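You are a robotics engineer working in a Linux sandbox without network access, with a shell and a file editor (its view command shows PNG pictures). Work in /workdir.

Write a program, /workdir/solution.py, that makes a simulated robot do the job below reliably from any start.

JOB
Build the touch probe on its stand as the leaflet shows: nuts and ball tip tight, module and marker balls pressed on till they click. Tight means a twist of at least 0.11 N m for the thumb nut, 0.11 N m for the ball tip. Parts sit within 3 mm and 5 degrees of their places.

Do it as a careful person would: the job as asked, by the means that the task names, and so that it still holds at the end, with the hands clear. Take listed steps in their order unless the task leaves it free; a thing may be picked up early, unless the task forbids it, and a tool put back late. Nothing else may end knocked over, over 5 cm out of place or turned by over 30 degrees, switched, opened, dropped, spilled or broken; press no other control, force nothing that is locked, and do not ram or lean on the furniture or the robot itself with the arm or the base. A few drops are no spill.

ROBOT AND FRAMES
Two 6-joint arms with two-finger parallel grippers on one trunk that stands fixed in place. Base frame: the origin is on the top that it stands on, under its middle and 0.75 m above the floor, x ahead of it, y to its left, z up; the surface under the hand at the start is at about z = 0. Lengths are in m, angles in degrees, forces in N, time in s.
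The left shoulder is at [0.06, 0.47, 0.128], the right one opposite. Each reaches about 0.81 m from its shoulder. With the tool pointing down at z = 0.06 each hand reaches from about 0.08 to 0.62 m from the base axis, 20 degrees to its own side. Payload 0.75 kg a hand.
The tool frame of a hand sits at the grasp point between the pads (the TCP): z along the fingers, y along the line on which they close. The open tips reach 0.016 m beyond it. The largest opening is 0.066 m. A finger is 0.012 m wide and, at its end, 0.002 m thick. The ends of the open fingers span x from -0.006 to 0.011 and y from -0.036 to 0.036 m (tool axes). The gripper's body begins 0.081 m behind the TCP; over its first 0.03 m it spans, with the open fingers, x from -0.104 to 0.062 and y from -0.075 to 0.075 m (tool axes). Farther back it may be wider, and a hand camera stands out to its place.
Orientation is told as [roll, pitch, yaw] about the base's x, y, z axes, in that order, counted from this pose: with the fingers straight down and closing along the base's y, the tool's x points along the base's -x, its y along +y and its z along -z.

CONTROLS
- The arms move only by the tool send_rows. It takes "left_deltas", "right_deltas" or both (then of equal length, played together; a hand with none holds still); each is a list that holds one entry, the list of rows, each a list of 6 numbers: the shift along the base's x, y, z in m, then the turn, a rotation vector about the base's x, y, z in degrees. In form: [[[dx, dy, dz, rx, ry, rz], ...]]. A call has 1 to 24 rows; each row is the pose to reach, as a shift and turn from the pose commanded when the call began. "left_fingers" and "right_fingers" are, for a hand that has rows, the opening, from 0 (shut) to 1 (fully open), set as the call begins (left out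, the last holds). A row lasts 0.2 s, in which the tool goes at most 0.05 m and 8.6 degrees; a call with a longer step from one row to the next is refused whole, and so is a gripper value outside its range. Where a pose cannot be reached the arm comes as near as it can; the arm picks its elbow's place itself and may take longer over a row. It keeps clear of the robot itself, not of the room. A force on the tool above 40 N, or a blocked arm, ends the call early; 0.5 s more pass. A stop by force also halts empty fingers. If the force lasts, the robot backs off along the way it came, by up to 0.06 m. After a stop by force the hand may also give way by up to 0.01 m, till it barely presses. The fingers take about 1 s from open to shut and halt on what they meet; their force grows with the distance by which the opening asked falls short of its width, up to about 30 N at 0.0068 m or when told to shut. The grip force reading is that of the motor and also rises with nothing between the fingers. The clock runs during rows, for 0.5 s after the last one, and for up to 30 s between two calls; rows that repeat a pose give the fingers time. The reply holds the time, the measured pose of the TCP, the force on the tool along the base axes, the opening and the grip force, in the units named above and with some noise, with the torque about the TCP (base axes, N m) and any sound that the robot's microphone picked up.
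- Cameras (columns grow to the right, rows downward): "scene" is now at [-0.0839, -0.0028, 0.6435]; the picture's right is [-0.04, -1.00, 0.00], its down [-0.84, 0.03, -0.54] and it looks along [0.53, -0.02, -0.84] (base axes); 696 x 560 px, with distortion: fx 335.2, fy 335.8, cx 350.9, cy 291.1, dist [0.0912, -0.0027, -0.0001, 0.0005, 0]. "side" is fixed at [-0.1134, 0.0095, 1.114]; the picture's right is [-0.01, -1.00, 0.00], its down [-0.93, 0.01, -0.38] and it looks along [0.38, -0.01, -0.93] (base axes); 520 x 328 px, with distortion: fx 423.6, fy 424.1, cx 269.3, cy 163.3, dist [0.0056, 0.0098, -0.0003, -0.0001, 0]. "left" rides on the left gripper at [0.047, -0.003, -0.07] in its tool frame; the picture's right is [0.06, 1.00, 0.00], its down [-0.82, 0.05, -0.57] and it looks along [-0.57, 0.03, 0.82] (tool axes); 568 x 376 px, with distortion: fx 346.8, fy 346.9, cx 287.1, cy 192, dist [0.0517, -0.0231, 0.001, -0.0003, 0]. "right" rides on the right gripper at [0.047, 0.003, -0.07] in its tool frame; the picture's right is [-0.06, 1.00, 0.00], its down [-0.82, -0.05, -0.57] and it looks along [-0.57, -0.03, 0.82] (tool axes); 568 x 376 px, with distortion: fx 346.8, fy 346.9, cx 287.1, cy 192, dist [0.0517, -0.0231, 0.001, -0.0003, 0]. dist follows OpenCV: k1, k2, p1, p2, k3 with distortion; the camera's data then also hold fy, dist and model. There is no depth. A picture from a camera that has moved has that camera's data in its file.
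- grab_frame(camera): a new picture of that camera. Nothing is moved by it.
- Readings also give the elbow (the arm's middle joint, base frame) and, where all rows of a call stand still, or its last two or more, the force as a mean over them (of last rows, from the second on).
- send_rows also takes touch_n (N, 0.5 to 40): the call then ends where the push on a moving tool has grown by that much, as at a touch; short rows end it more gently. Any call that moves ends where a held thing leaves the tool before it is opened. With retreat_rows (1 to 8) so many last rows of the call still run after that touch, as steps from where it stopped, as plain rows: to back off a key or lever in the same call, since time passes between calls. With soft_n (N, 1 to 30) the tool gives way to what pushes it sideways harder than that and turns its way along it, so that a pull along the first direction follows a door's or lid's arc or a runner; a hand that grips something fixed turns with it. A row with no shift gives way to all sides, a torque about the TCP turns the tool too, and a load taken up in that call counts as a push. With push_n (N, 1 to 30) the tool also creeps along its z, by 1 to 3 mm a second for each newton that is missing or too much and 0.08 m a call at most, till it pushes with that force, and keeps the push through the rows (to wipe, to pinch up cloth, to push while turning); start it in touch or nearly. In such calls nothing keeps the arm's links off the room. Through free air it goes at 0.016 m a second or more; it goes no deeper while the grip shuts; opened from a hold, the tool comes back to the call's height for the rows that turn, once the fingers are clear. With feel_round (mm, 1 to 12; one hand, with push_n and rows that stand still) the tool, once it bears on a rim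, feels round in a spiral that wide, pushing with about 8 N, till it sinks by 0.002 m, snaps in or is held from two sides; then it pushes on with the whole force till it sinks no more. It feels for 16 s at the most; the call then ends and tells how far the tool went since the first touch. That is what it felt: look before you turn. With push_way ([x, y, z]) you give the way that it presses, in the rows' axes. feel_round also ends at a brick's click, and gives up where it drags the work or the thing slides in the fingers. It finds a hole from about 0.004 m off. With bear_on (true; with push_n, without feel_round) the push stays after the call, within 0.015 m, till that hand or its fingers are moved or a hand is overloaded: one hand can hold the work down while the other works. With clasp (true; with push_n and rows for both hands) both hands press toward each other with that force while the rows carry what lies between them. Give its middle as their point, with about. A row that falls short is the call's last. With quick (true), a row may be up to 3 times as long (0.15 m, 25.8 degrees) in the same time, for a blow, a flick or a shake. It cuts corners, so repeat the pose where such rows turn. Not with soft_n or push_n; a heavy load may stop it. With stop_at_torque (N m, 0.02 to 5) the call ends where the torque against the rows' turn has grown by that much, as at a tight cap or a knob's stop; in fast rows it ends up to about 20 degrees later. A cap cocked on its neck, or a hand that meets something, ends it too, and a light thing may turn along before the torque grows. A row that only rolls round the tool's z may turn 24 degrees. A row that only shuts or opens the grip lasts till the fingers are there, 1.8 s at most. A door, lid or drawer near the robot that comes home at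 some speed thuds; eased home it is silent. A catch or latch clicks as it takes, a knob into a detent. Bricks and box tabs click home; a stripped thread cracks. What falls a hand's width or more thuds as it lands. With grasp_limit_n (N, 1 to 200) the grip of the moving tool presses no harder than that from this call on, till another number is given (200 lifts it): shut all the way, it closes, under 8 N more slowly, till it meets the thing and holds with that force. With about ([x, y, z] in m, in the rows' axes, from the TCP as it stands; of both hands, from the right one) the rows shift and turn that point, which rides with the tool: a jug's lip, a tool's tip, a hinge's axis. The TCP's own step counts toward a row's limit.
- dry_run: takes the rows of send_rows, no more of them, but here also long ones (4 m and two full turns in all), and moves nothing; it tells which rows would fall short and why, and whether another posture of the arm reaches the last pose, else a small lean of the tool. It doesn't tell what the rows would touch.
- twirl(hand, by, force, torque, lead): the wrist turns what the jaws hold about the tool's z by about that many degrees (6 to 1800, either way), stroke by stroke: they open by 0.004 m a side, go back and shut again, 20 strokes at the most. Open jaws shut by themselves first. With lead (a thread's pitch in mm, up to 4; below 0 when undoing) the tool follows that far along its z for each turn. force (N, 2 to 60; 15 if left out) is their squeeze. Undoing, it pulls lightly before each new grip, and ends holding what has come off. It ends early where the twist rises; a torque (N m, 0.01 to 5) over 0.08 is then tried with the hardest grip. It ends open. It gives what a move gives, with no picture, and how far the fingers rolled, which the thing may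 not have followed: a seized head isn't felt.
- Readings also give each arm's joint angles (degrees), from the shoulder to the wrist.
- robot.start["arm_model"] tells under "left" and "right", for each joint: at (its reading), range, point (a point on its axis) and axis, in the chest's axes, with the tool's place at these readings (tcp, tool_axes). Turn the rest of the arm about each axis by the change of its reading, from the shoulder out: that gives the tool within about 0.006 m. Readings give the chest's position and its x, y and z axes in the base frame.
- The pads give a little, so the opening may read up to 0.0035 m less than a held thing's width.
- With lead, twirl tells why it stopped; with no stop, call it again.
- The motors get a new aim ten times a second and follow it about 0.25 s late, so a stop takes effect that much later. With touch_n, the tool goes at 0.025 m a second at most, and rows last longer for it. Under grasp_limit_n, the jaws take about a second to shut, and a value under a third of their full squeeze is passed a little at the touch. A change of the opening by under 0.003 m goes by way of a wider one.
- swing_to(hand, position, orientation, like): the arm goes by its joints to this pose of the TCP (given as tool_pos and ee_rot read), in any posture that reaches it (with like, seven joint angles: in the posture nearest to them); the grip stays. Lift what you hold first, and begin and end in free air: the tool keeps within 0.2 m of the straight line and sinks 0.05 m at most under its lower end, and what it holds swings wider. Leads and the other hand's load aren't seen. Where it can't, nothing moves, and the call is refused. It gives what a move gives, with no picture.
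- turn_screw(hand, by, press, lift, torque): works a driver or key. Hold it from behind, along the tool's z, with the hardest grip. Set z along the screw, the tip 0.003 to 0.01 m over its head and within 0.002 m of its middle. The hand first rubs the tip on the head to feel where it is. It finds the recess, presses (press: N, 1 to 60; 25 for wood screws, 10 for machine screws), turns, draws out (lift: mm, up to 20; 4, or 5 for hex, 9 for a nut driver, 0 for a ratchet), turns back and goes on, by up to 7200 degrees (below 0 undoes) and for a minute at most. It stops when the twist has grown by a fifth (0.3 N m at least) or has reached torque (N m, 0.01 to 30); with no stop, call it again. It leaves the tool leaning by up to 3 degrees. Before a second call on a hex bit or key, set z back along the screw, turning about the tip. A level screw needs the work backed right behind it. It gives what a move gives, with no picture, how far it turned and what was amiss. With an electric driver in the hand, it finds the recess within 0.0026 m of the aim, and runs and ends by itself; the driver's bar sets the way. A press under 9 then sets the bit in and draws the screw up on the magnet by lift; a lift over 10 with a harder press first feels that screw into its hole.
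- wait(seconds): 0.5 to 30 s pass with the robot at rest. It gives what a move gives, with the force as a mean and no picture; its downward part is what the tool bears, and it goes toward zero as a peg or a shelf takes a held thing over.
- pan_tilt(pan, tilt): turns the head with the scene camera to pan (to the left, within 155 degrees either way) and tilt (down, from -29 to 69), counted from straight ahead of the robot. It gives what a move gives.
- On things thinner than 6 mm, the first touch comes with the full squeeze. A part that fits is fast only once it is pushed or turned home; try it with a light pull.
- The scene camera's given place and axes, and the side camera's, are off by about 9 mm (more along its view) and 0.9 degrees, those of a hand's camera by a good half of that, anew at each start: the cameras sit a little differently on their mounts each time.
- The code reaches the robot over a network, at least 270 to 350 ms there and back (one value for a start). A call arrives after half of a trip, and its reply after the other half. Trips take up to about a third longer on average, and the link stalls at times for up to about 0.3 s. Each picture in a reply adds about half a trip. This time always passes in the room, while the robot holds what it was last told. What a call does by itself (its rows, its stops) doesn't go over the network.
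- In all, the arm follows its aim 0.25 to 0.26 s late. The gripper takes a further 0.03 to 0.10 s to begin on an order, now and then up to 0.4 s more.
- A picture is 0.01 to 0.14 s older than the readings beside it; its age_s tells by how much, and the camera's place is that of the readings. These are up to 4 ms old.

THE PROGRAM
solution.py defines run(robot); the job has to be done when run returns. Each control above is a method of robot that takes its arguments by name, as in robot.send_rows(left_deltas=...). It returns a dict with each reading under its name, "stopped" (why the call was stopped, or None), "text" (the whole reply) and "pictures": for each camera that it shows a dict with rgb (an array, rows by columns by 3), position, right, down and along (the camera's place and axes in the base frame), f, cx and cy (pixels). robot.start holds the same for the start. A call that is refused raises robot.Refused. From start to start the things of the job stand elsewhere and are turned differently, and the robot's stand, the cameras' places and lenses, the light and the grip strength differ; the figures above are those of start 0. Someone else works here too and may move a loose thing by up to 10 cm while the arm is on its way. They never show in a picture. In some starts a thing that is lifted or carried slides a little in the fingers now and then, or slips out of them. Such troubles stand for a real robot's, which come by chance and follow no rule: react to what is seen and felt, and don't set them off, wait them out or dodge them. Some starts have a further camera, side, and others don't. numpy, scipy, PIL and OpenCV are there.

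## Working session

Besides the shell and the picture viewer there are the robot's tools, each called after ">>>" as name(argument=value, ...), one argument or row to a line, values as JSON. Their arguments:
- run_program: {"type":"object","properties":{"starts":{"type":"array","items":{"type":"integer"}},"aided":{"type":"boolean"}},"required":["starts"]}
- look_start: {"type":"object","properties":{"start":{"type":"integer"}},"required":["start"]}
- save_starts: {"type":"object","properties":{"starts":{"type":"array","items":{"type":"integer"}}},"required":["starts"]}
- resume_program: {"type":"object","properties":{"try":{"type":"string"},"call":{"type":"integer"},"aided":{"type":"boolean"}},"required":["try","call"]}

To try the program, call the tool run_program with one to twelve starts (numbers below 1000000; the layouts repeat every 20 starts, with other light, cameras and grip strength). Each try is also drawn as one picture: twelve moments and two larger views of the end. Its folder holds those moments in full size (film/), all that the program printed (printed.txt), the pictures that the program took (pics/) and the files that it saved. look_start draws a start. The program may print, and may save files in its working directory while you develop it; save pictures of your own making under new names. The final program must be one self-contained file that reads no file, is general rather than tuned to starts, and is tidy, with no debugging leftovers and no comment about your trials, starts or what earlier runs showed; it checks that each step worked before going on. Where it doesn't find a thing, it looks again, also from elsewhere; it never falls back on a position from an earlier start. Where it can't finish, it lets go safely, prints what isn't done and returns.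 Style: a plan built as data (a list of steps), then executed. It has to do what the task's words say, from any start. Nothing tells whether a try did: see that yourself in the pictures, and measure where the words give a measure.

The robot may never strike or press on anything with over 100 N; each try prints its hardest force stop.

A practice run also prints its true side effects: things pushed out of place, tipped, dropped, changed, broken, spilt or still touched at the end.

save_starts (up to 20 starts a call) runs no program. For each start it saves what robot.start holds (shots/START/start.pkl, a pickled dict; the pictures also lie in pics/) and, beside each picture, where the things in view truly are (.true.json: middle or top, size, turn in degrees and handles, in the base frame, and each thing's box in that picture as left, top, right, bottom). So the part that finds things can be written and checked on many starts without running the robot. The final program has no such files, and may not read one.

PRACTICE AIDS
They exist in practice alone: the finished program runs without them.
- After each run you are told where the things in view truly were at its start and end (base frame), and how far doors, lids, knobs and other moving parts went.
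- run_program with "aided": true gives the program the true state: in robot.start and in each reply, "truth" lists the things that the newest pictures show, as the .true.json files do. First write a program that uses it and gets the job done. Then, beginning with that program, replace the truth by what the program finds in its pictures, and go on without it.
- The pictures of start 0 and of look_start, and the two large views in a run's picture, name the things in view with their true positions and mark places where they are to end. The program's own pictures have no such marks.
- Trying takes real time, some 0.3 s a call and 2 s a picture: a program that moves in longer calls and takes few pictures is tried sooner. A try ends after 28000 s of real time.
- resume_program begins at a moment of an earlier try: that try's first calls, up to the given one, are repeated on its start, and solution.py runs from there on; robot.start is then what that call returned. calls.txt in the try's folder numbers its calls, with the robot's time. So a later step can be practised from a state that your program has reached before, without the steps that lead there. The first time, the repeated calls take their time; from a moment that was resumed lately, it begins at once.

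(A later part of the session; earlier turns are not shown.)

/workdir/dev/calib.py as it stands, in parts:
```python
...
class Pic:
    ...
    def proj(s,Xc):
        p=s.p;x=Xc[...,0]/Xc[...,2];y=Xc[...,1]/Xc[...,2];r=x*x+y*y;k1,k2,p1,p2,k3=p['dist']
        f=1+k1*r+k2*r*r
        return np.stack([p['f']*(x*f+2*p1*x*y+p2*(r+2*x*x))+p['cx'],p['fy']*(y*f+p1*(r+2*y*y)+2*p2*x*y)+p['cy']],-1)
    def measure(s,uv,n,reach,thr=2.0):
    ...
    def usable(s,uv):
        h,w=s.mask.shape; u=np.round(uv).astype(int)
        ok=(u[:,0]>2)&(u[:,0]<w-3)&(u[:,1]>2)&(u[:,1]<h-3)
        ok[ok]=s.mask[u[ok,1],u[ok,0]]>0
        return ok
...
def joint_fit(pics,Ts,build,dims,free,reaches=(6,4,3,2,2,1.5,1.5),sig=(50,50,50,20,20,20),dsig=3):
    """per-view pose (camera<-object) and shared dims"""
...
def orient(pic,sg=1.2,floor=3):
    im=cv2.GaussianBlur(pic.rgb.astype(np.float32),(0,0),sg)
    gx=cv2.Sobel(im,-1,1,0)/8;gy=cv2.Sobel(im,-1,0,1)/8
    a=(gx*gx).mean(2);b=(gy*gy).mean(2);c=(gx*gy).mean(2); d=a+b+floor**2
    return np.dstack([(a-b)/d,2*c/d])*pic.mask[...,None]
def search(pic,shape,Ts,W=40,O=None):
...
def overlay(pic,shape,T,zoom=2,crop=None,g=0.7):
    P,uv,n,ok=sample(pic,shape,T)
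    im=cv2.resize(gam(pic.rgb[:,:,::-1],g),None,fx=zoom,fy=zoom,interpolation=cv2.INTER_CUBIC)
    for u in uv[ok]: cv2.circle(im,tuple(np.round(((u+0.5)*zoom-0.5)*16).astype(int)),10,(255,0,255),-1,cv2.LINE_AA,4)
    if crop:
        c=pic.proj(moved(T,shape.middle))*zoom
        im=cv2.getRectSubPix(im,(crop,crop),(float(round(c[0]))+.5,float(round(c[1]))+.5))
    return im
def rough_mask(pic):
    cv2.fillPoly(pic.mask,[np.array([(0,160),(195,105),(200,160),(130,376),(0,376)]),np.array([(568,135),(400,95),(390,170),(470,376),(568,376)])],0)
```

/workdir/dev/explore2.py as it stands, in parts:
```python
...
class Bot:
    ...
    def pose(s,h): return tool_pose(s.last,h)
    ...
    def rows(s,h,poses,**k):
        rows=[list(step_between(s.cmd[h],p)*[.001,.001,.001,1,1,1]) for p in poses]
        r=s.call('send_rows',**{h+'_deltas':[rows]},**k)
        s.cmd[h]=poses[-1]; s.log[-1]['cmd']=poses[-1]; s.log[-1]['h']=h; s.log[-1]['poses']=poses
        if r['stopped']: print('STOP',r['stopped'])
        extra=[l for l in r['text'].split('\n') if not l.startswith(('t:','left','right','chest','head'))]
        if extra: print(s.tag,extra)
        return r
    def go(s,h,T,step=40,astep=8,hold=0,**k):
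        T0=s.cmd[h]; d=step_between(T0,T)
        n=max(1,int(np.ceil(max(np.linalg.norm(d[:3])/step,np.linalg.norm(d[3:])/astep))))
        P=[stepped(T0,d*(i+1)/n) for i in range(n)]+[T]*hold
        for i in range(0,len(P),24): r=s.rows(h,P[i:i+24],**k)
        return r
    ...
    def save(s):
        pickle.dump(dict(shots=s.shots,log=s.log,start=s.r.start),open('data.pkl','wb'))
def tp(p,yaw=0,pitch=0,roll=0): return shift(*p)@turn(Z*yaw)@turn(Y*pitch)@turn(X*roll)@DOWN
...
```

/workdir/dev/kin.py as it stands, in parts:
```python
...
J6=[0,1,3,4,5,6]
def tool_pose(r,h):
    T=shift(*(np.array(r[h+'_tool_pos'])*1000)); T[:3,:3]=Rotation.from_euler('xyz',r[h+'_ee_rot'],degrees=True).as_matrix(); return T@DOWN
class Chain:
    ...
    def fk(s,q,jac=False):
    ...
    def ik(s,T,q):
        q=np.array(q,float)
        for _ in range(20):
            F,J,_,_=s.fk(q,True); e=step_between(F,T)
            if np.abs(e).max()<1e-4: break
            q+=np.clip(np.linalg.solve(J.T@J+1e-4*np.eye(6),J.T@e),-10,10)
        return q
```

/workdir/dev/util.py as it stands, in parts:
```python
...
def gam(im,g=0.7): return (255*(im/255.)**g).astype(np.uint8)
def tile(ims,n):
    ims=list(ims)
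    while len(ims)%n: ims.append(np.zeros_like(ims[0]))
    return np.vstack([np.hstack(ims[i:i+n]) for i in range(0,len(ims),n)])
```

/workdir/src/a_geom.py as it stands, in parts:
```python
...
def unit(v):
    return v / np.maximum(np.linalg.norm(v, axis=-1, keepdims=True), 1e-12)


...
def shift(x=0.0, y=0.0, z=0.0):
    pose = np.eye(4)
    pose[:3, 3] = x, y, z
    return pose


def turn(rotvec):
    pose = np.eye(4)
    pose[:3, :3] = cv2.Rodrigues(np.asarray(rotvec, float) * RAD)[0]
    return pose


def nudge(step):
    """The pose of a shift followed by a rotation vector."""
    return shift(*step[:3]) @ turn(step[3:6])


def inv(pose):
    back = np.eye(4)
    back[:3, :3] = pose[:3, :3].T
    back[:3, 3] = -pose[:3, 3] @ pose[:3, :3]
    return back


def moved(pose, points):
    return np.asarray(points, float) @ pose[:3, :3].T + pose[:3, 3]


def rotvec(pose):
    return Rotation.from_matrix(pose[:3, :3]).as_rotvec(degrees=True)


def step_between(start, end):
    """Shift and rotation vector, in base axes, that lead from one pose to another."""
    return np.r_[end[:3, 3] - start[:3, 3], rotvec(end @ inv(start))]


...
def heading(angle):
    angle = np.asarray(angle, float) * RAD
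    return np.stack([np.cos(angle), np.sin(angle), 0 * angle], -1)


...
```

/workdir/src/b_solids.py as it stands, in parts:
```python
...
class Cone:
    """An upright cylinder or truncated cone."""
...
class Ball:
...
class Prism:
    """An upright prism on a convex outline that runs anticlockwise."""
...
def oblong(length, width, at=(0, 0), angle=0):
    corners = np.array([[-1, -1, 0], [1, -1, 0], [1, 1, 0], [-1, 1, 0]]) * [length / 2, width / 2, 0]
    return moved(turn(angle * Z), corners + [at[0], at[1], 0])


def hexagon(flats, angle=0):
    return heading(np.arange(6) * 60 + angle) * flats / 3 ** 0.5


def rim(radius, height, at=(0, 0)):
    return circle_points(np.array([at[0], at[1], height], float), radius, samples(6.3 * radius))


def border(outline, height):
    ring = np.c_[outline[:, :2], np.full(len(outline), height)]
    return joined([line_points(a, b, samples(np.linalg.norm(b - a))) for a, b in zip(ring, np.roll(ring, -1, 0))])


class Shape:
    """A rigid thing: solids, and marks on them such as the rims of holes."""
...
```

```bash
cd /workdir && cat > tmp/t2.py <<'EOF'
import sys; sys.path.insert(0,'dev')
from calib import *
from scipy.optimize import least_squares
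D=pickle.load(open('tmp/standposes.pkl','rb'))
def grav(ch,q):
    T,J,P,A=ch.fk(q,True)
    com=[(P[1]+P[2])/2,(P[2]+P[4])/2,moved(T,[0,0,-110])]; m=[0.9,0.8,0.9]; first=[1,2,5]
    return np.array([sum(m[k]*9.81*np.cross(A[j],com[k]-P[j])@-Z/1000 for k in range(3) if j<=first[k]) for j in range(6)])
for mode in ('off','off+sag','off+sag+base'):
  print(mode)
  for run in ('004_start0','005_start1','005_start2'):
    start=pickle.load(open(f'runs/{run}/data.pkl','rb'))['start']
    ch={h:Chain(start,h) for h in('left','right')}
    R=[]
    for r,h,C,st,T,rr in D:
        if r!=run or rr[1]<0.72: continue
        q=np.array(st[h+'_joint angles'])[J6]
        if q[2]<20: continue
        tool=tool_pose(st,h)
        R.append((h,ch[h].fk(q),q,C,T,grav(ch[h],q)))
    sig=np.r_[[2]*6,[4]*3,[.6]*3,[0.3 if 'sag' in mode else 1e-4]*6,[3 if 'base' in mode else 1e-4]*3,[1 if 'base' in mode else 1e-4]*3]
    def res(x):
        S=shift(x[0],x[1],0)@turn(Z*x[2]); out=[]
        for h,F,q,C,T,g in R:
            p=(x[3:27] if h=='left' else x[27:])*sig
            Ct=nudge(p[18:])@ch[h].fk(q+p[:6]+p[12:18]*g)@inv(F)@C@nudge(p[6:12])
            out.append(step_between(S@shift(0,0,50),Ct@T@shift(0,0,50)))
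        return np.array(out)
    x=least_squares(lambda x:np.r_[(res(x)/[.3,.3,.3,.1,.1,.1]).ravel(),x[3:]],np.r_[320,-40,0,np.zeros(48)],loss='soft_l1').x
    print(run,x[:3],res(x).std(0))
    if mode=='off+sag':
        for p in (x[3:27]*sig,x[27:]*sig): print('   ',p[:6],p[6:12],p[12:18])
    if mode=='off+sag' and run[-1]!='0': print(np.c_[[r[2] for r in R],res(x)][-18:])
EOF
python3 tmp/t2.py
```

```text
off
004_start0 [278.64  -0.93  -0.03] [0.2  0.14 0.18 0.05 0.08 0.04]
005_start1 [325.83 -50.84   0.47] [0.29 0.2  0.27 0.13 0.12 0.06]
005_start2 [324.44 -47.48   0.29] [0.31 0.24 0.33 0.07 0.11 0.04]
off+sag
004_start0 [278.67  -1.44  -0.04] [0.2  0.12 0.17 0.05 0.08 0.04]
    [-1.05 -0.11  0.43  2.37  0.64  0.08] [-0.64 -4.06 -1.13 -0.1   0.11  0.06] [-0.   -0.02 -0.05  0.12 -0.04 -0.  ]
    [ 0.22 -0.31  0.49 -0.83  0.57  0.81] [-2.16  4.33 -8.19  0.14  0.09  0.25] [ 0.    0.01 -0.12  0.13 -0.04  0.  ]
005_start1 [323.97 -49.12   0.66] [0.23 0.15 0.27 0.11 0.12 0.06]
    [-0.12 -1.14  0.38 -0.14  2.08  0.58] [-2.89 -1.79  1.27 -0.14  0.17  0.09] [ 0.    0.1   0.01  0.03 -0.04 -0.  ]
    [ 1.14  0.34 -0.25 -2.08  0.64  4.19] [-4.91 -0.69 -2.56 -0.62 -0.02  0.29] [-0.   -0.02  0.07  0.01 -0.33 -0.  ]
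[[  54.3    23.8    72.7     0.5    83.4    -5.6     0.02    0.08   -0.32    0.04    0.03    0.11]
 [  52.6     4.8   111.5     5.8    40.3   -11.2    -0.12    0.06    0.58   -0.05    0.15    0.1 ]
 [  49.2    -7.6   139.8    55.5    10.    -63.7    -0.6    -0.01   -0.03    0.28   -0.27   -0.01]
 [  57.9    27.7    66.9     0.9    87.     37.5     0.1     0.09   -0.3    -0.     -0.07   -0.01]
 [  59.8    33.8    56.3     0.9    90.4    79.6    -0.08   -0.12   -0.08    0.05    0.      0.02]
 [  59.5    43.4    39.4     0.9    97.3   119.      0.03    0.11    0.17   -0.04    0.25   -0.08]
 [  59.7    35.6    55.4     1.1    90.8    79.8     0.03    0.03    0.08    0.01    0.02   -0.01]
 [  58.     29.9    65.      1.     87.9    38.     -0.14   -0.04   -0.29    0.03   -0.09   -0.01]
 [  54.5    27.8    68.2     0.5    87.1    -5.4    -0.01   -0.15    0.     -0.04    0.08    0.04]
 [  51.6    29.6    63.5    -0.2    89.2   -48.4     0.02    0.06   -0.19    0.08   -0.1    -0.14]
 [  50.6    37.     50.9    -0.7    93.8   -89.5     0.18   -0.27    0.26    0.01   -0.05   -0.04]
 [  51.3    46.5    33.5    -0.9   101.   -123.7    -0.22    0.08    0.18    0.05   -0.05   -0.04]
 [  51.5    31.     63.1    -0.3    89.    -48.9     0.06   -0.06    0.04    0.11   -0.07   -0.1 ]
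 [  54.4    28.     68.      0.4    87.2    -5.9     0.2    -0.02    0.24   -0.05    0.14    0.05]
 [  53.9    17.1    71.8     0.4    93.8    -6.2     0.82    0.1    -0.22    0.05    0.     -0.08]
 [  54.2    25.8    70.2     0.4    86.4    -6.1     0.08    0.11   -0.07    0.01    0.08    0.09]
 [  54.3    29.4    68.1     0.5    84.9    -6.     -0.16   -0.03   -0.09   -0.05    0.09    0.06]
 [  54.3    28.     68.4     0.5    86.4    -5.9    -0.     -0.09    0.1    -0.05    0.13    0.04]]
005_start2 [321.84 -45.15   0.49] [0.19 0.2  0.25 0.07 0.1  0.04]
    [ 0.93 -2.11  0.91 -3.1   1.54 -0.89] [-1.54  1.98 -5.03 -0.3  -0.31 -0.08] [-0.    0.13  0.09  0.03 -0.    0.  ]
    [ 0.25  0.7  -1.55  1.26  1.55  1.04] [-0.36  6.19  1.48 -0.12 -0.    0.06] [ 0.   -0.03  0.32  0.01 -0.33 -0.  ]
[[  56.2    24.     74.3     0.8    83.5    -3.5     0.12    0.13    0.12    0.03    0.05    0.04]
 [  54.8     3.2   113.      4.3    40.3    -8.3    -0.46    0.32   -0.01    0.05    0.04    0.06]
 [  52.     -9.2   140.7    47.1     9.    -53.6    -0.51   -0.06   -0.1     0.33   -0.19    0.01]
 [  59.4    25.6    69.7     1.1    85.9    38.9    -0.02    0.13    0.15   -0.05   -0.07   -0.01]
 [  61.1    31.9    59.4     1.2    89.2    80.8     0.14   -0.     -0.14   -0.02    0.07    0.02]
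 [  61.     40.3    44.8     0.6    95.    120.5    -0.06   -0.04    0.33    0.03    0.26   -0.04]
 [  61.     33.8    58.4     1.1    89.3    81.3    -0.12    0.05    0.01    0.01    0.04    0.07]
 [  59.6    28.1    67.8     1.3    86.7    39.6    -0.01    0.03   -0.06   -0.03   -0.09   -0.01]
 [  56.1    25.8    71.2     0.7    86.     -4.      0.08   -0.01    0.14   -0.      0.02    0.01]
 [  53.     27.5    66.9     0.     87.9   -46.9    -0.03    0.02   -0.4     0.03   -0.     -0.04]
 [  52.     34.8    54.6    -0.8    92.8   -88.1    -0.1    -0.16   -0.21   -0.04   -0.05   -0.1 ]
 [  52.6    42.1    42.     -1.3    97.1  -122.2    -0.01    0.03    0.06    0.06   -0.01   -0.01]
 [  52.8    29.2    65.7    -0.2    88.5   -47.5     0.11    0.05   -0.47    0.05   -0.1    -0.05]
 [  55.9    26.1    70.8     0.6    86.3    -4.1     0.17   -0.17    0.21    0.02    0.05    0.02]
 [  55.9    15.8    73.7     0.6    93.2    -4.1     0.53   -0.51   -0.06    0.03    0.09   -0.04]
 [  55.9    24.7    71.8     0.6    86.1    -4.      0.13    0.15    0.17    0.02    0.03    0.02]
 [  55.9    28.1    70.1     0.6    84.5    -4.     -0.18   -0.07   -0.06    0.02    0.08    0.01]
 [  55.9    26.3    70.7     0.7    85.9    -4.      0.05   -0.04   -0.05   -0.      0.07    0.03]]
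off+sag+base
004_start0 [279.01  -1.35   0.01] [0.09 0.1  0.2  0.05 0.07 0.03]
005_start1 [323.9  -49.11   0.55] [0.17 0.16 0.27 0.11 0.11 0.05]
005_start2 [323.76 -45.7    0.23] [0.1  0.17 0.23 0.06 0.09 0.03]
```

```bash
cd /workdir
cat > tmp/t3.py <<'EOF'
import sys; sys.path.insert(0,'dev')
from calib import *
mounts={('005_start1','left'):[-2.89,-1.79,1.27,-0.14,0.17,0.09],('005_start1','right'):[-4.91,-0.69,-2.56,-0.62,-0.02,0.29],('005_start2','left'):[-1.54,1.98,-5.03,-.3,-.31,-.08],('005_start2','right'):[-0.36,6.19,1.48,-.12,0,.06]}
pics=[];keys=list(mounts); nom={'left':[],'right':[]}
for run in ('005_start1','005_start2'):
    for s in pickle.load(open(f'runs/{run}/data.pkl','rb'))['shots']:
        p=Pic(s); h=s['cam']; nom[h].append(inv(tool_pose(s['state'],h))@p.pose)
        if s['tag']=='fingers' and s['state'][h+'_opening']>0.015:
            p.k=keys.index((run,h)); p.o=s['state'][h+'_opening']*1000; pics.append(p)
for h in nom:
    M=shift(*np.mean([m[:3,3] for m in nom[h]],0)); M[:3,:3]=Rotation.from_matrix([m[:3,:3] for m in nom[h]]).mean().as_matrix(); nom[h]=M; print(h,M[:3,3],M[:3,:3].T.round(4).tolist())
# vertices of +y finger, relative to half opening
V=dict(A=[8.5,0,15.5],B=[-1.5,0,15.5],A2=[8.5,1.5,15.5],C=[22,15,-20],D=[21,0,-20],E=[-14,0,-20])
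L=[('A','B',10,.15,.85),('A2','C',40,.04,.9),('A','D',40,.1,.9),('B','E',40,.04,1)]
names=list(V); v=np.array([V[n] for n in names],float)
x0=np.r_[np.ravel([mounts[k] for k in keys]),v.ravel()]; x=x0.copy()
sv=np.full(v.shape,4.); sv[3:,2]=1e-3; sv[2]=[.01,4,.01]; sv[:2,1]=.5
sig=np.r_[np.tile([1,1,1,.3,.3,.3],4),sv.ravel()]
def uvs(x,p,e=0):
    T=inv(nom[keys[p.k][1]]@nudge(x[6*p.k:6*p.k+6])); v=dict(zip(names,x[24:].reshape(-1,3)))
    P=np.concatenate([v[a]+(np.linspace(s0,s1,n)[:,None]+e)*(v[b]-v[a]) for a,b,n,s0,s1 in L])+[0,p.o/2,0]
    return p.proj(moved(T,np.r_[P,P*[1,-1,1]]))
for reach in (25,25,20,15,12,10,8,6,4,3,2,2,2):
    H=np.diag(1/sig**2); g=(x0-x)/sig**2; E=[]
    for p in pics:
        uv=uvs(x,p); t=unit(uvs(x,p,1e-3)-uv); n=np.c_[-t[:,1],t[:,0]]; ok=p.usable(uv)
        e,w=p.measure(uv,n,reach); w=w*ok/(1+(e/(reach/3))**2)**2/0.5**2
        J=np.array([np.sum((uvs(x+d*1e-3,p)-uv)*n,1)/1e-3 for d in np.eye(len(x))]).T
        H+=J.T@(J*w[:,None]); g+=J.T@(w*e); E.append(np.median(np.abs(e[ok])))
    x+=np.linalg.solve(H,g)
print(np.array(E)); print(x[:24].reshape(4,6)); print(dict(zip(names,x[24:].reshape(-1,3).round(2).tolist())))
ims=[]
for p in [pics[i] for i in (0,2,5,8,15,17)]:
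    im=gam(p.rgb[:,:,::-1],.5).copy()
    for u in uvs(x,p): cv2.circle(im,tuple(np.round(u*16).astype(int)),10,(255,0,255),-1,cv2.LINE_AA,4)
    ims.append(im[80:])
cv2.imwrite('tmp/a.png',tile(ims,3))
EOF
python3 tmp/t3.py
```

```text
left [ 47.02  -2.98 -69.75] [[0.06, 0.9982, -0.0001], [-0.8167, 0.049, -0.575], [-0.574, 0.0346, 0.8181]]
right [ 47.32   2.79 -70.14] [[-0.06, 0.9982, -0.0004], [-0.8165, -0.0493, -0.5753], [-0.5743, -0.0342, 0.818]]
[0.08 0.2  0.3  0.16 0.08 0.09 0.18 0.16 0.12 0.09 0.12 0.27 0.16 0.14 0.08 0.16 0.09 0.31 0.11 0.11]
[[-2.81 -1.72  1.05 -0.2   0.32  0.26]
 [-5.1  -0.96 -2.28 -0.69  0.13  0.1 ]
 [-2.06  3.03 -6.67 -0.35  0.02 -0.19]
 [-0.6   5.82  2.42 -0.06 -0.11  0.26]]
{'A': [8.34, 0.25, 17.31], 'B': [-1.5, -0.17, 15.84], 'A2': [8.5, 1.67, 15.5], 'C': [15.58, 17.59, -20.0], 'D': [15.47, 17.93, -20.0], 'E': [-14.6, 3.52, -20.0]}
```

View /workdir/tmp/a.png

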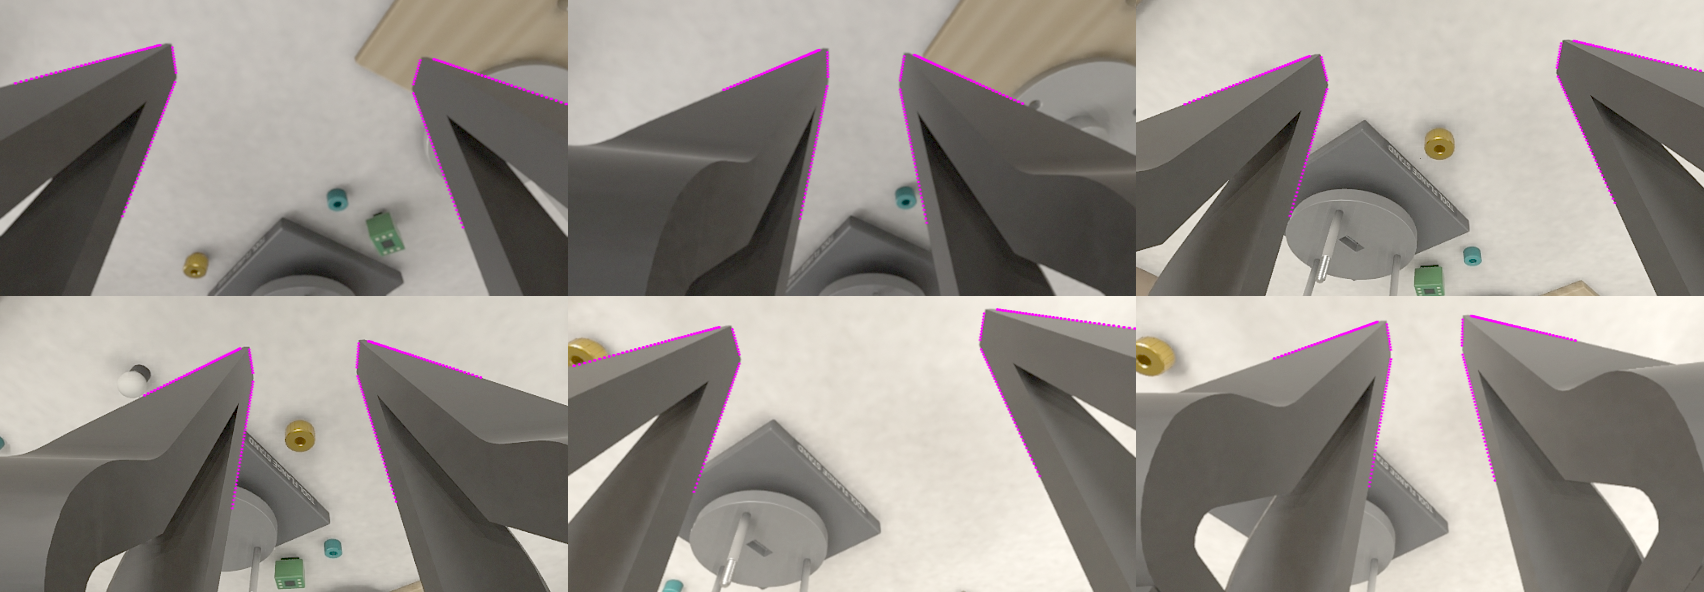

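```bash
cd /workdir
cat > tmp/t4.py <<'EOF'
import sys; sys.path.insert(0,'dev')
from calib import *
cal={'left':([-1.05,-0.11,0.43,2.37,0.64,0.08],[-0.64,-4.06,-1.13,-0.1,0.11,0.06]),'right':([0.22,-0.31,0.1,-0.83,0.57,0.81],[-2.16,4.33,-8.19,0.14,0.09,0.25])}
tri=(0,120,240)
B={
'sensor ring':(lambda ro,h,ri,rh,rp,Rp: Shape([Cone(ro,0,h)],[rim(ri,h)]+[rim(rh,h,36*heading(k)) for k in tri]+[rim(rp,h,Rp*heading(k+60)) for k in tri]),dict(ro=48,h=12,ri=19.5,rh=3.6,rp=10.6,Rp=34),[]),
'tool plate':(lambda ro,h,rh,rb,hb,af,hh,rt,H,ang: Shape([Cone(ro,0,h),Cone(rb,h,hb),Prism(hexagon(af,ang),hb,hh),Cone(rt,hh,H)],[rim(rh,h,36*heading(k)) for k in tri]),dict(ro=48,h=8,rh=3.6,rb=12,hb=18,af=10,hh=81,rt=3,H=93,ang=0),[]),
'marker star':(lambda rb,h,w,L,Rp,rp,af,ang,H: Shape([Cone(rb,0,h)]+[Prism(oblong(L,w,(L/2,0),k),0,h,sides=(0,1,2)) for k in tri]+[Cone(rp,h,H,at=Rp*heading(k)) for k in tri],[border(hexagon(af,ang),h)]),dict(rb=13,h=8,w=12,L=58,Rp=50,rp=2,af=10.6,ang=0,H=14),['Rp']),
'amplifier module':(lambda a,b,z0,H,c,d,pl,pw: Shape([Prism(oblong(a,b),z0,H),Prism(oblong(pl,pw),0,z0)],[border(oblong(c,d),H)]),dict(a=26,b=20,z0=5,H=23,c=10,d=8,pl=18,pw=8),['a']),
'load cell':(lambda r,h,rb,H,b0,b1: Shape([Cone(r,0,h),Cone(rb,h,H)],[rim(r,b0),rim(r,b1)]),dict(r=10,h=12,rb=3.5,H=14,b0=6,b1=10),['r']),
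'spring bush':(lambda r,H,ri: Shape([Cone(r,0,H)],[rim(ri,0),rim(ri,H)]),dict(r=8,H=10,ri=3.6),['r']),
'probe stem':(lambda r,H,ri: Shape([Cone(r,0,H)],[rim(ri,0),rim(ri,H)]),dict(r=10,H=55,ri=6.5),['r']),
'thumb nut':(lambda r,H,rc,hc,ri: Shape([Cone(rc,0,hc),Cone(r,hc,H)],[rim(ri,0),rim(ri,H)]),dict(r=10,H=15,rc=7,hc=4,ri=3.6),['r']),
'ball tip':(lambda r,h,rc,hc,rn,rb,zb,ri: Shape([Cone(r,0,h),Cone(rc,h,hc,rn,rims=()),Cone(rn,hc,33,rims=(0,)),Ball(rb,zb)],[rim(ri,0)]),dict(r=11,h=14,rc=9,hc=19,rn=3.5,rb=8,zb=39,ri=3.6),['rb']),
'marker ball':(lambda r,rb,zb: Shape([Cone(r,0,9,rims=(0,)),Ball(rb,zb)]),dict(r=6,rb=8,zb=15),['rb']),
}
out=[]
D={k:pickle.load(open(f'runs/004_start{k}/data.pkl','rb')) for k in (0,15,5,1,13)}
for name in sys.argv[1:] or B:
    build,dims,fixed=B[name]; pics=[];Ts=[]; sh=build(**dims); W=[]
    for k,d in D.items():
        for s in d['shots']:
            if s['tag']!=name: continue
            p=Pic(s); rough_mask(p); h=s['cam']; x=s['thing']; c=np.array(x['centre'])*1000
            if k==0:
                ch=Chain(d['start'],h); q=np.array(s['state'][h+'_joint angles'])[J6]
                p.pose=ch.fk(q+cal[h][0])@inv(ch.fk(q))@p.pose@nudge(cal[h][1])
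                rng={'sensor ring':range(0,120,3),'tool plate':range(0,120,3),'marker star':range(0,120,3),'amplifier module':range(0,180,5)}.get(name,[0])
                H=[shift(c[0],c[1],x['foot_top_z'][0]*1000)@turn(Z*a) for a in rng]
            else:
                H=[shift(*c)@shift(0,0,dz)@turn(Z*a)@turn(X*x['tilt'])@shift(*-sh.middle) for a in range(0,360,6) for dz in (-6,0,6)]
            sc,T=search(p,sh,[inv(p.pose)@t for t in H],W=35,O=orient(p,1.2,2)); pics.append(p);Ts.append(T)
    Ts,dims,r=joint_fit(pics,Ts,build,dims,[k for k in dims if k not in fixed],reaches=(4,4,3,3,3,2,2,2,1.5,1.5),sig=(5,5,5,2,2,2),dsig=1)
    print(name,dims,r[:,1],x['yaw'])
    for p,T in list(zip(pics,Ts))[:4]: S=p.pose@T; print('   ',S[:3,3].round(1),rotvec(S).round(1),end='')
    print()
    big=sh.size>40
    out+=[cv2.resize(overlay(pics[i],build(**dims),Ts[i],2 if big else 4,480),(340,340),interpolation=cv2.INTER_AREA) for i in (0,-3)]
cv2.imwrite('tmp/a.png',np.vstack([tile(out[0::2],5),tile(out[1::2],5)]))
EOF
python3 tmp/t4.py
```

```text
sensor ring {'ro': 47.86, 'h': 12.13, 'ri': 19.92, 'rh': 3.42, 'rp': 10.39, 'Rp': 33.97} [0.97 0.94 0.94 0.95] 42.0
    [356.7 392.4   7.6] [-0.  -0.1 11.7]    [357.2 392.    7.7] [-0.1  0.1 11.8]    [356.8 392.5   7.8] [ 0.1 -0.1 11.7]    [356.3 392.5   7.5] [-0.1  0.  11.7]
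tool plate {'ro': 47.88, 'h': 0.71, 'rh': 3.48, 'rb': 12.87, 'hb': 12.75, 'af': 9.63, 'hh': 75.12, 'rt': 3.21, 'H': 85.94, 'ang': 4.07} [0.76 0.79 0.62 0.7 ] 26.0
    [381.6 215.5  12.5] [-0.3 -0.  81.1]    [382.3 214.7  12.6] [  0.8  -0.1 115.7]    [382.3 216.3  12.8] [  0.1  -0.5 115.6]    [381.1 215.3  12.4] [ -0.2   0.3 115.6]
marker star {'rb': 13.47, 'h': 7.27, 'w': 12.32, 'L': 57.41, 'Rp': 50, 'rp': 1.43, 'af': 10.72, 'ang': 0.02, 'H': 12.23} [0.56 0.61 0.42 0.6 ] 157.0
    [183.2 209.6   9.7] [ 0.1 -1.6 67.5]    [183.2 207.7  10.5] [ 1.9  0.7 66.7]    [185.3 208.6   4.1] [ 1.7 -2.4 68. ]    [185.1 210.6  11.5] [ 0.1  0.1 66.9]
amplifier module {'a': 26, 'b': 20.24, 'z0': 5.93, 'H': 23.11, 'c': 9.83, 'd': 9.21, 'pl': 18.13, 'pw': 7.32} [0.83 0.89 0.77 0.84 0.77 0.65 0.7  0.7 ] 114.0
    [243.6 434.7   3.5] [ 0.1 -1.   5.7]    [241.6 434.5   4.6] [-0.6  0.1  6. ]    [241.8 437.7   4.3] [0.  0.5 5.6]    [240.2 435.2   6. ] [3.1 0.6 5.4]
load cell {'r': 10, 'h': 11.59, 'rb': 3.35, 'H': 13.74, 'b0': 6.01, 'b1': 10.54} [0.84 0.9  0.82 0.84 0.65 0.26 0.76 0.76] -2.0
    [156.1 -50.6  -1.9] [1.4 1.6 0. ]    [156.4 -51.7   0.7] [ 1.4 -3.8 -0. ]    [155.2 -51.3  -1.6] [ 1.1 -0.4 -0. ]    [157.  -51.4  -1.1] [-0.1 -1.4 -0. ]
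spring bush {'r': 8, 'H': 9.08, 'ri': 3.41} [0.91 0.88 0.9  0.93 0.88 0.89 0.95 0.9 ] -4.0
    [ 151.5 -200.1   -0.5] [ 0.7 -0.2 -0. ]    [ 151.1 -201.     0. ] [-0.2  0.5 -0. ]    [ 151.1 -200.3   -0.5] [ 0.6  0.4 -0. ]    [ 151.8 -200.3   -0.6] [-0.  -1.2 -0. ]
probe stem {'r': 10, 'H': 53.54, 'ri': 5.89} [0.77 0.8  0.95 0.93 0.86 0.97 0.89 0.89] 121.0
    [ 405.8 -445.5   14.2] [ 0.3 -1.  -0. ]    [ 407.6 -445.6   15.9] [ 0.1  0.  -0. ]    [ 408.3 -447.9   14.7] [ 1.2 -0.3 -0. ]    [ 407.9 -443.1   13.7] [-0.6 -0.5 -0. ]
thumb nut {'r': 10, 'H': 15.26, 'rc': 6.75, 'hc': 3.78, 'ri': 3.47} [0.8  0.8  0.73 0.8  0.59 0.7  0.45 0.57] 2.0
    [ 260.5 -127.6    0.5] [-1.5  0.3  0. ]    [ 260.7 -126.8    0.2] [ 0.7  0.1 -0. ]    [ 259.5 -125.4   -3.6] [-1.1 -0.7 -0. ]    [ 260.6 -127.    -0.5] [-1.9  0.3 -0. ]
ball tip {'r': 11.03, 'h': 14.06, 'rc': 9.08, 'hc': 18.66, 'rn': 3.85, 'rb': 8, 'zb': 39.16, 'ri': 3.81} [0.79 0.96 0.79 0.79 0.61 0.56 0.35 0.55] -180.0
    [ 259.1 -456.3    7. ] [-0.1  0.  -0. ]    [ 257.8 -456.4    7.3] [-0.3  0.5  0. ]    [ 258.4 -456.3    7.5] [-0.8  0.6 -0. ]    [ 258.9 -457.3    6.3] [-0.   0.4  0. ]
marker ball {'r': 6.12, 'rb': 8, 'zb': 14.52} [0.93 0.9  0.86 0.91] 104.0
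    [ 197.9 -250.6    6.5] [ 0.4 -0.3  0. ]    [ 197.2 -251.5    6.6] [-0.  0.  0.]    [ 196.7 -250.7    6.5] [0.4 0.7 0. ]    [ 198.9 -251.6    5.9] [-0.  -0.7  0. ]
```

View /workdir/tmp/a.png

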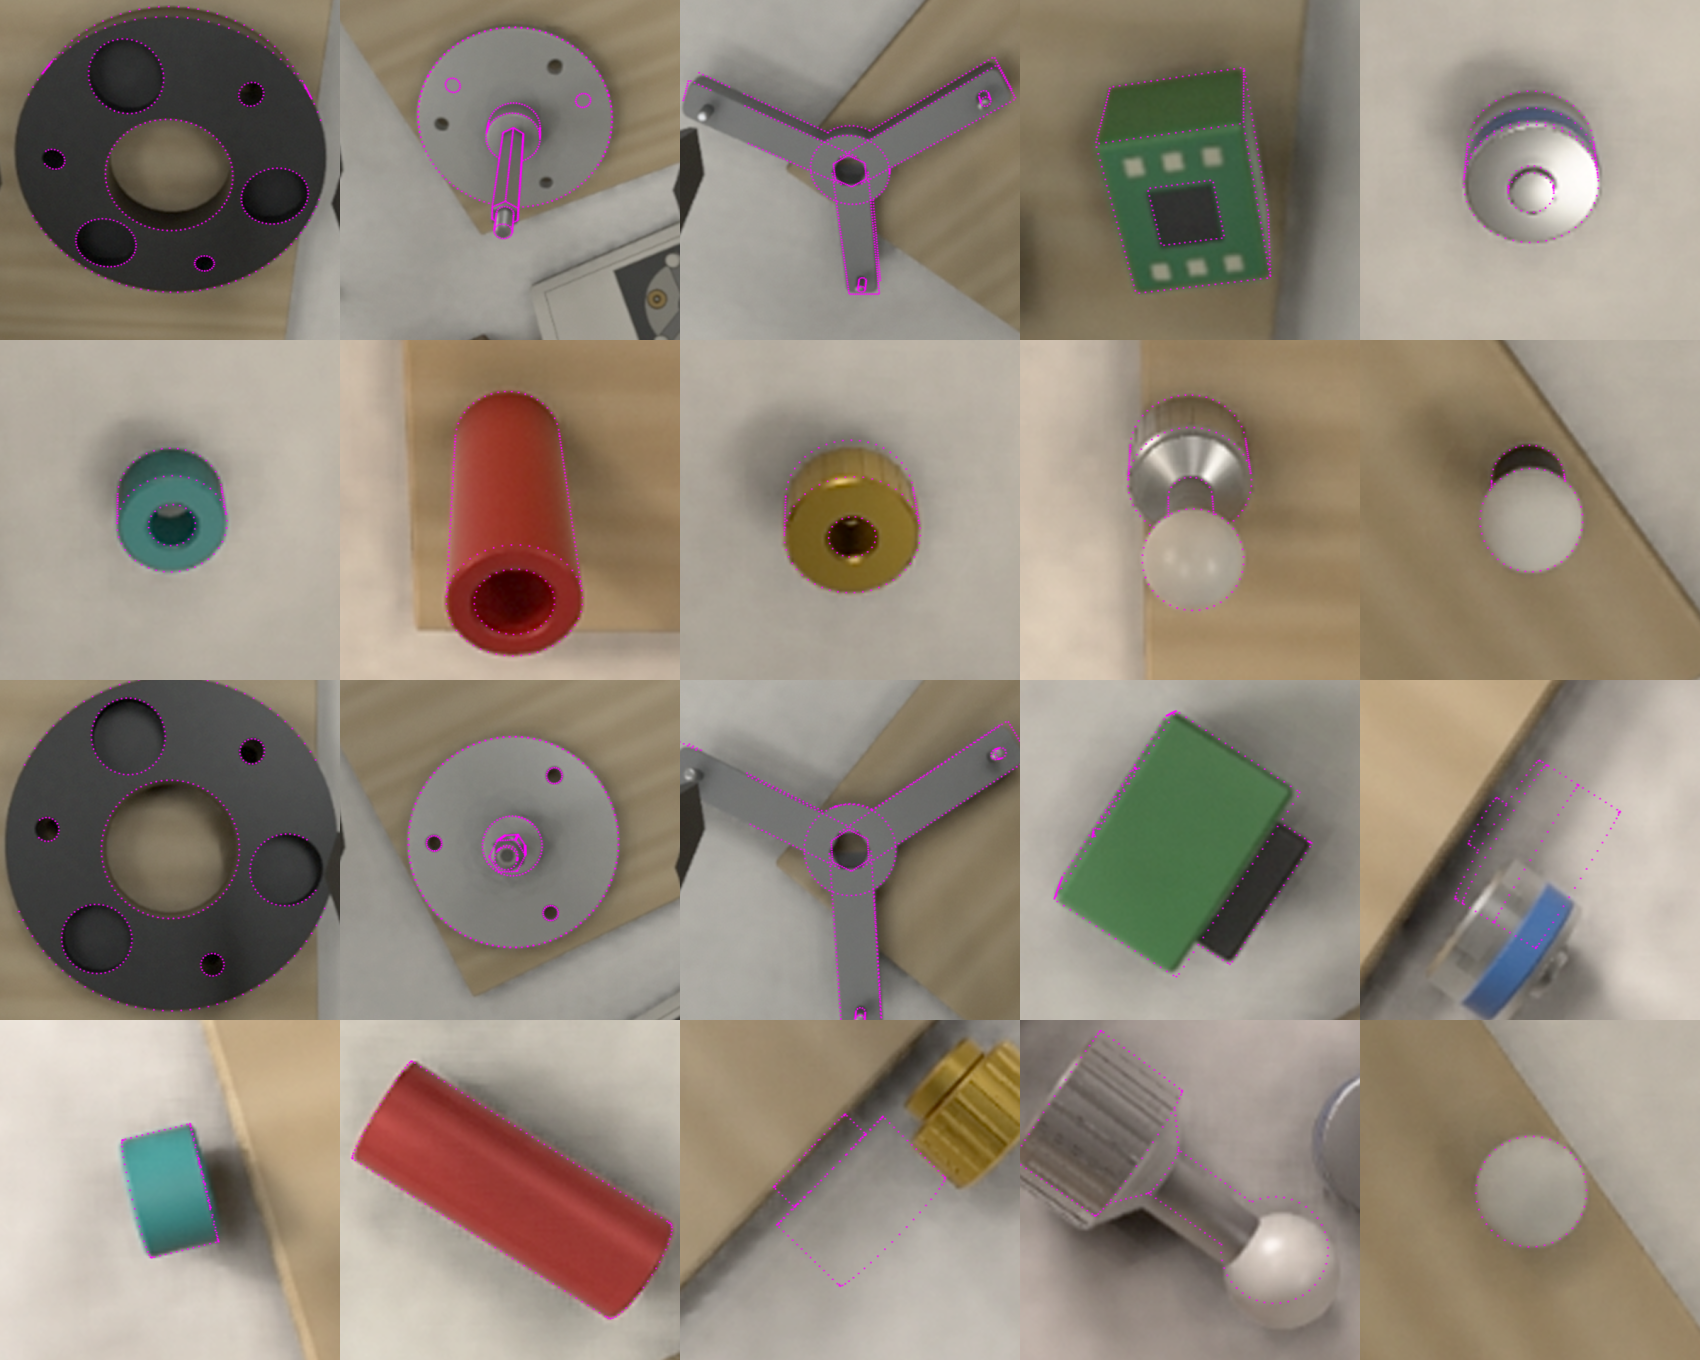

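```bash
cd /workdir
(cat src/a_geom.py; tail -n +3 dev/kin.py; cat dev/explore2.py) > solution.py; cat >> solution.py <<'EOF'
def run(robot):
    b=Bot(robot); t0=time.time()
    rng=np.random.default_rng(1)
    try:
        b.go('left',tp([300,300,220])); b.go('right',tp([300,-300,220]))
        h='right' if robot.start['left_tool_pos'][1]<0.1 else 'left'; sg=1 if h=='left' else -1
        T=tp([310,40*sg,135],-60*sg)
        b.go(h,shift(0,0,60)@T); b.go(h,T,hold=3)
        q0=b.ch[h].ik(T,b.q(h)); b.tag='walk'
        tri=lambda i,n:(abs((i/n+3)%4-2)-1)
        for i in range(90):
            q=q0+np.array([0.4*tri(i,6),1.4*tri(i,9),1.1*tri(i,8),0.6*tri(i,6),0.7*tri(i,7),0.6*tri(i,5)])
            b.rows(h,[b.ch[h].fk(q)]*(1 if i<50 else 4))
    finally:
        b.save()
        print(time.time()-t0)
EOF
```

```text
(no output)
```

>>> run_program(
  starts=[0,5],
  aided=true,
)

```text
start 0: the program ran to its end; ended at 126 s after 94 calls; force stops 0; side effects: none; picture: runs/006_start0/film.png
truly, at the start (base frame, m): sensor ring middle [0.361, 0.393, 0.014], turned 42.0 degrees; load cell middle [0.157, -0.05, 0.007], turned 175.0 degrees; load cell middle [0.304, -0.153, 0.007], turned -30.0 degrees; load cell middle [0.232, -0.383, 0.015], turned -109.0 degrees; tool plate middle [0.385, 0.216, 0.054], turned 26.0 degrees; spring bush middle [0.153, -0.199, 0.005], turned -177.0 degrees; spring bush middle [0.23, -0.341, 0.013], turned 76.0 degrees; spring bush middle [0.432, -0.162, 0.005], turned -141.0 degrees; probe stem middle [0.411, -0.445, 0.036], turned 119.0 degrees; marker star middle [0.191, 0.218, 0.015], turned 157.0 degrees; amplifier module middle [0.245, 0.436, 0.02], turned -174.0 degrees; thumb nut middle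 [0.441, -0.107, 0.008], turned 146.0 degrees; thumb nut middle [0.436, -0.225, 0.016], turned 170.0 degrees; thumb nut middle [0.262, -0.125, 0.008], turned 28.0 degrees; ball tip middle [0.261, -0.456, 0.032], turned 66.0 degrees; marker ball middle [0.199, -0.25, 0.02], turned 104.0 degrees
truly, at the end (base frame, m): sensor ring middle [0.361, 0.393, 0.014], turned 42.0 degrees; load cell middle [0.157, -0.05, 0.007], turned 175.0 degrees; load cell middle [0.304, -0.153, 0.007], turned -30.0 degrees; load cell middle [0.232, -0.383, 0.015], turned -109.0 degrees; tool plate middle [0.385, 0.216, 0.054], turned 26.0 degrees; spring bush middle [0.153, -0.199, 0.005], turned -177.0 degrees; spring bush middle [0.23, -0.341, 0.013], turned 76.0 degrees; spring bush middle [0.432, -0.162, 0.005], turned -141.0 degrees; probe stem middle [0.411, -0.445, 0.036], turned 119.0 degrees; marker star middle [0.191, 0.218, 0.015], turned 157.0 degrees; amplifier module middle [0.245, 0.436, 0.02], turned -174.0 degrees; thumb nut middle [0.441, -0.107, 0.008], turned 146.0 degrees; thumb nut middle [0.436, -0.225, 0.016], turned 170.0 degrees; thumb nut middle [0.262, -0.125, 0.008], turned 28.0 degrees; ball tip middle [0.261, -0.456, 0.032], turned 66.0 degrees; marker ball middle [0.199, -0.25, 0.02], turned 104.0 degrees
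58.352503061294556

start 5: the program ran to its end; ended at 133 s after 94 calls; force stops 0; side effects: none; picture: runs/006_start5/film.png
truly, at the start (base frame, m): sensor ring middle [0.317, 0.445, 0.014], turned 158.0 degrees; load cell middle [0.175, -0.041, 0.007], turned -60.0 degrees; load cell middle [0.396, -0.092, 0.007], turned -158.0 degrees; load cell middle [0.188, -0.427, 0.007], turned -71.0 degrees; tool plate middle [0.398, 0.218, 0.052], turned -113.0 degrees; spring bush middle [0.172, -0.18, 0.005], turned -109.0 degrees; spring bush middle [0.181, -0.23, 0.005], turned 164.0 degrees; spring bush middle [0.177, -0.316, 0.005], turned 169.0 degrees; probe stem middle [0.354, -0.069, 0.028], turned -23.0 degrees; marker star middle [0.203, 0.224, 0.015], turned -33.0 degrees; amplifier module middle [0.236, 0.346, 0.02], turned 80.0 degrees; thumb nut middle [0.497, -0.263, 0.008], turned 111.0 degrees; thumb nut middle [0.297, -0.217, 0.016], turned -175.0 degrees; thumb nut middle [0.395, -0.256, 0.016], turned 103.0 degrees; ball tip middle [0.42, -0.107, 0.01], turned -180.0 degrees; marker ball middle [0.213, -0.374, 0.02], turned -94.0 degrees
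truly, at the end (base frame, m): sensor ring middle [0.317, 0.445, 0.014], turned 158.0 degrees; load cell middle [0.175, -0.041, 0.007], turned -60.0 degrees; load cell middle [0.396, -0.092, 0.007], turned -158.0 degrees; load cell middle [0.188, -0.427, 0.007], turned -71.0 degrees; tool plate middle [0.398, 0.218, 0.052], turned -113.0 degrees; spring bush middle [0.172, -0.18, 0.005], turned -109.0 degrees; spring bush middle [0.181, -0.23, 0.005], turned 164.0 degrees; spring bush middle [0.177, -0.316, 0.005], turned 169.0 degrees; probe stem middle [0.354, -0.069, 0.028], turned -23.0 degrees; marker star middle [0.203, 0.224, 0.015], turned -33.0 degrees; amplifier module middle [0.236, 0.346, 0.02], turned 80.0 degrees; thumb nut middle [0.497, -0.263, 0.008], turned 111.0 degrees; thumb nut middle [0.297, -0.217, 0.016], turned -175.0 degrees; thumb nut middle [0.395, -0.256, 0.016], turned 103.0 degrees; ball tip middle [0.42, -0.107, 0.01], turned -180.0 degrees; marker ball middle [0.213, -0.374, 0.02], turned -94.0 degrees
61.539846897125244
```

```bash
cd /workdir && cat > tmp/t.py <<'EOF'
import sys; sys.path.insert(0,'dev')
from kin import *
cols=[]
for st,h in ((0,'right'),(5,'left')):
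    d=pickle.load(open(f'runs/006_start{st}/data.pkl','rb'))
    c=Chain(d['start'],h); Q=[];C=[];ims=[]
    for l in d['log']:
        if not l['tag']: continue
        r=l['r'];q=np.array(r[h+'_joint angles'])[J6]
        Q.append(c.ik(tool_pose(r,h),q));C.append(c.ik(l['cmd'],q))
    Q=np.array(Q);C=np.array(C)
    for j in range(6):
        im=np.full((170,800,3),255,np.uint8); a=np.ptp(C[:,j])/2
        for v,col in ((C[:,j]-C[:,j].mean(),(255,0,0)),(Q[:,j]-Q[:,j].mean(),(0,0,255)),((C-Q)[:,j]-(C-Q)[:,j].mean(),(0,160,0))):
            cv2.polylines(im,[np.c_[np.arange(len(v))*8.7+10,85-v/a*75].astype(np.int32)],False,col,1,cv2.LINE_AA)
        cv2.putText(im,'amp %.2f'%a,(0,15),0,0.5,0); cv2.line(im,(0,85),(800,85),(200,200,200)); ims.append(im)
    cols.append(np.vstack(ims))
cv2.imwrite('tmp/a.png',np.hstack(cols))
EOF
python3 tmp/t.py
```

```text
(no output)
```

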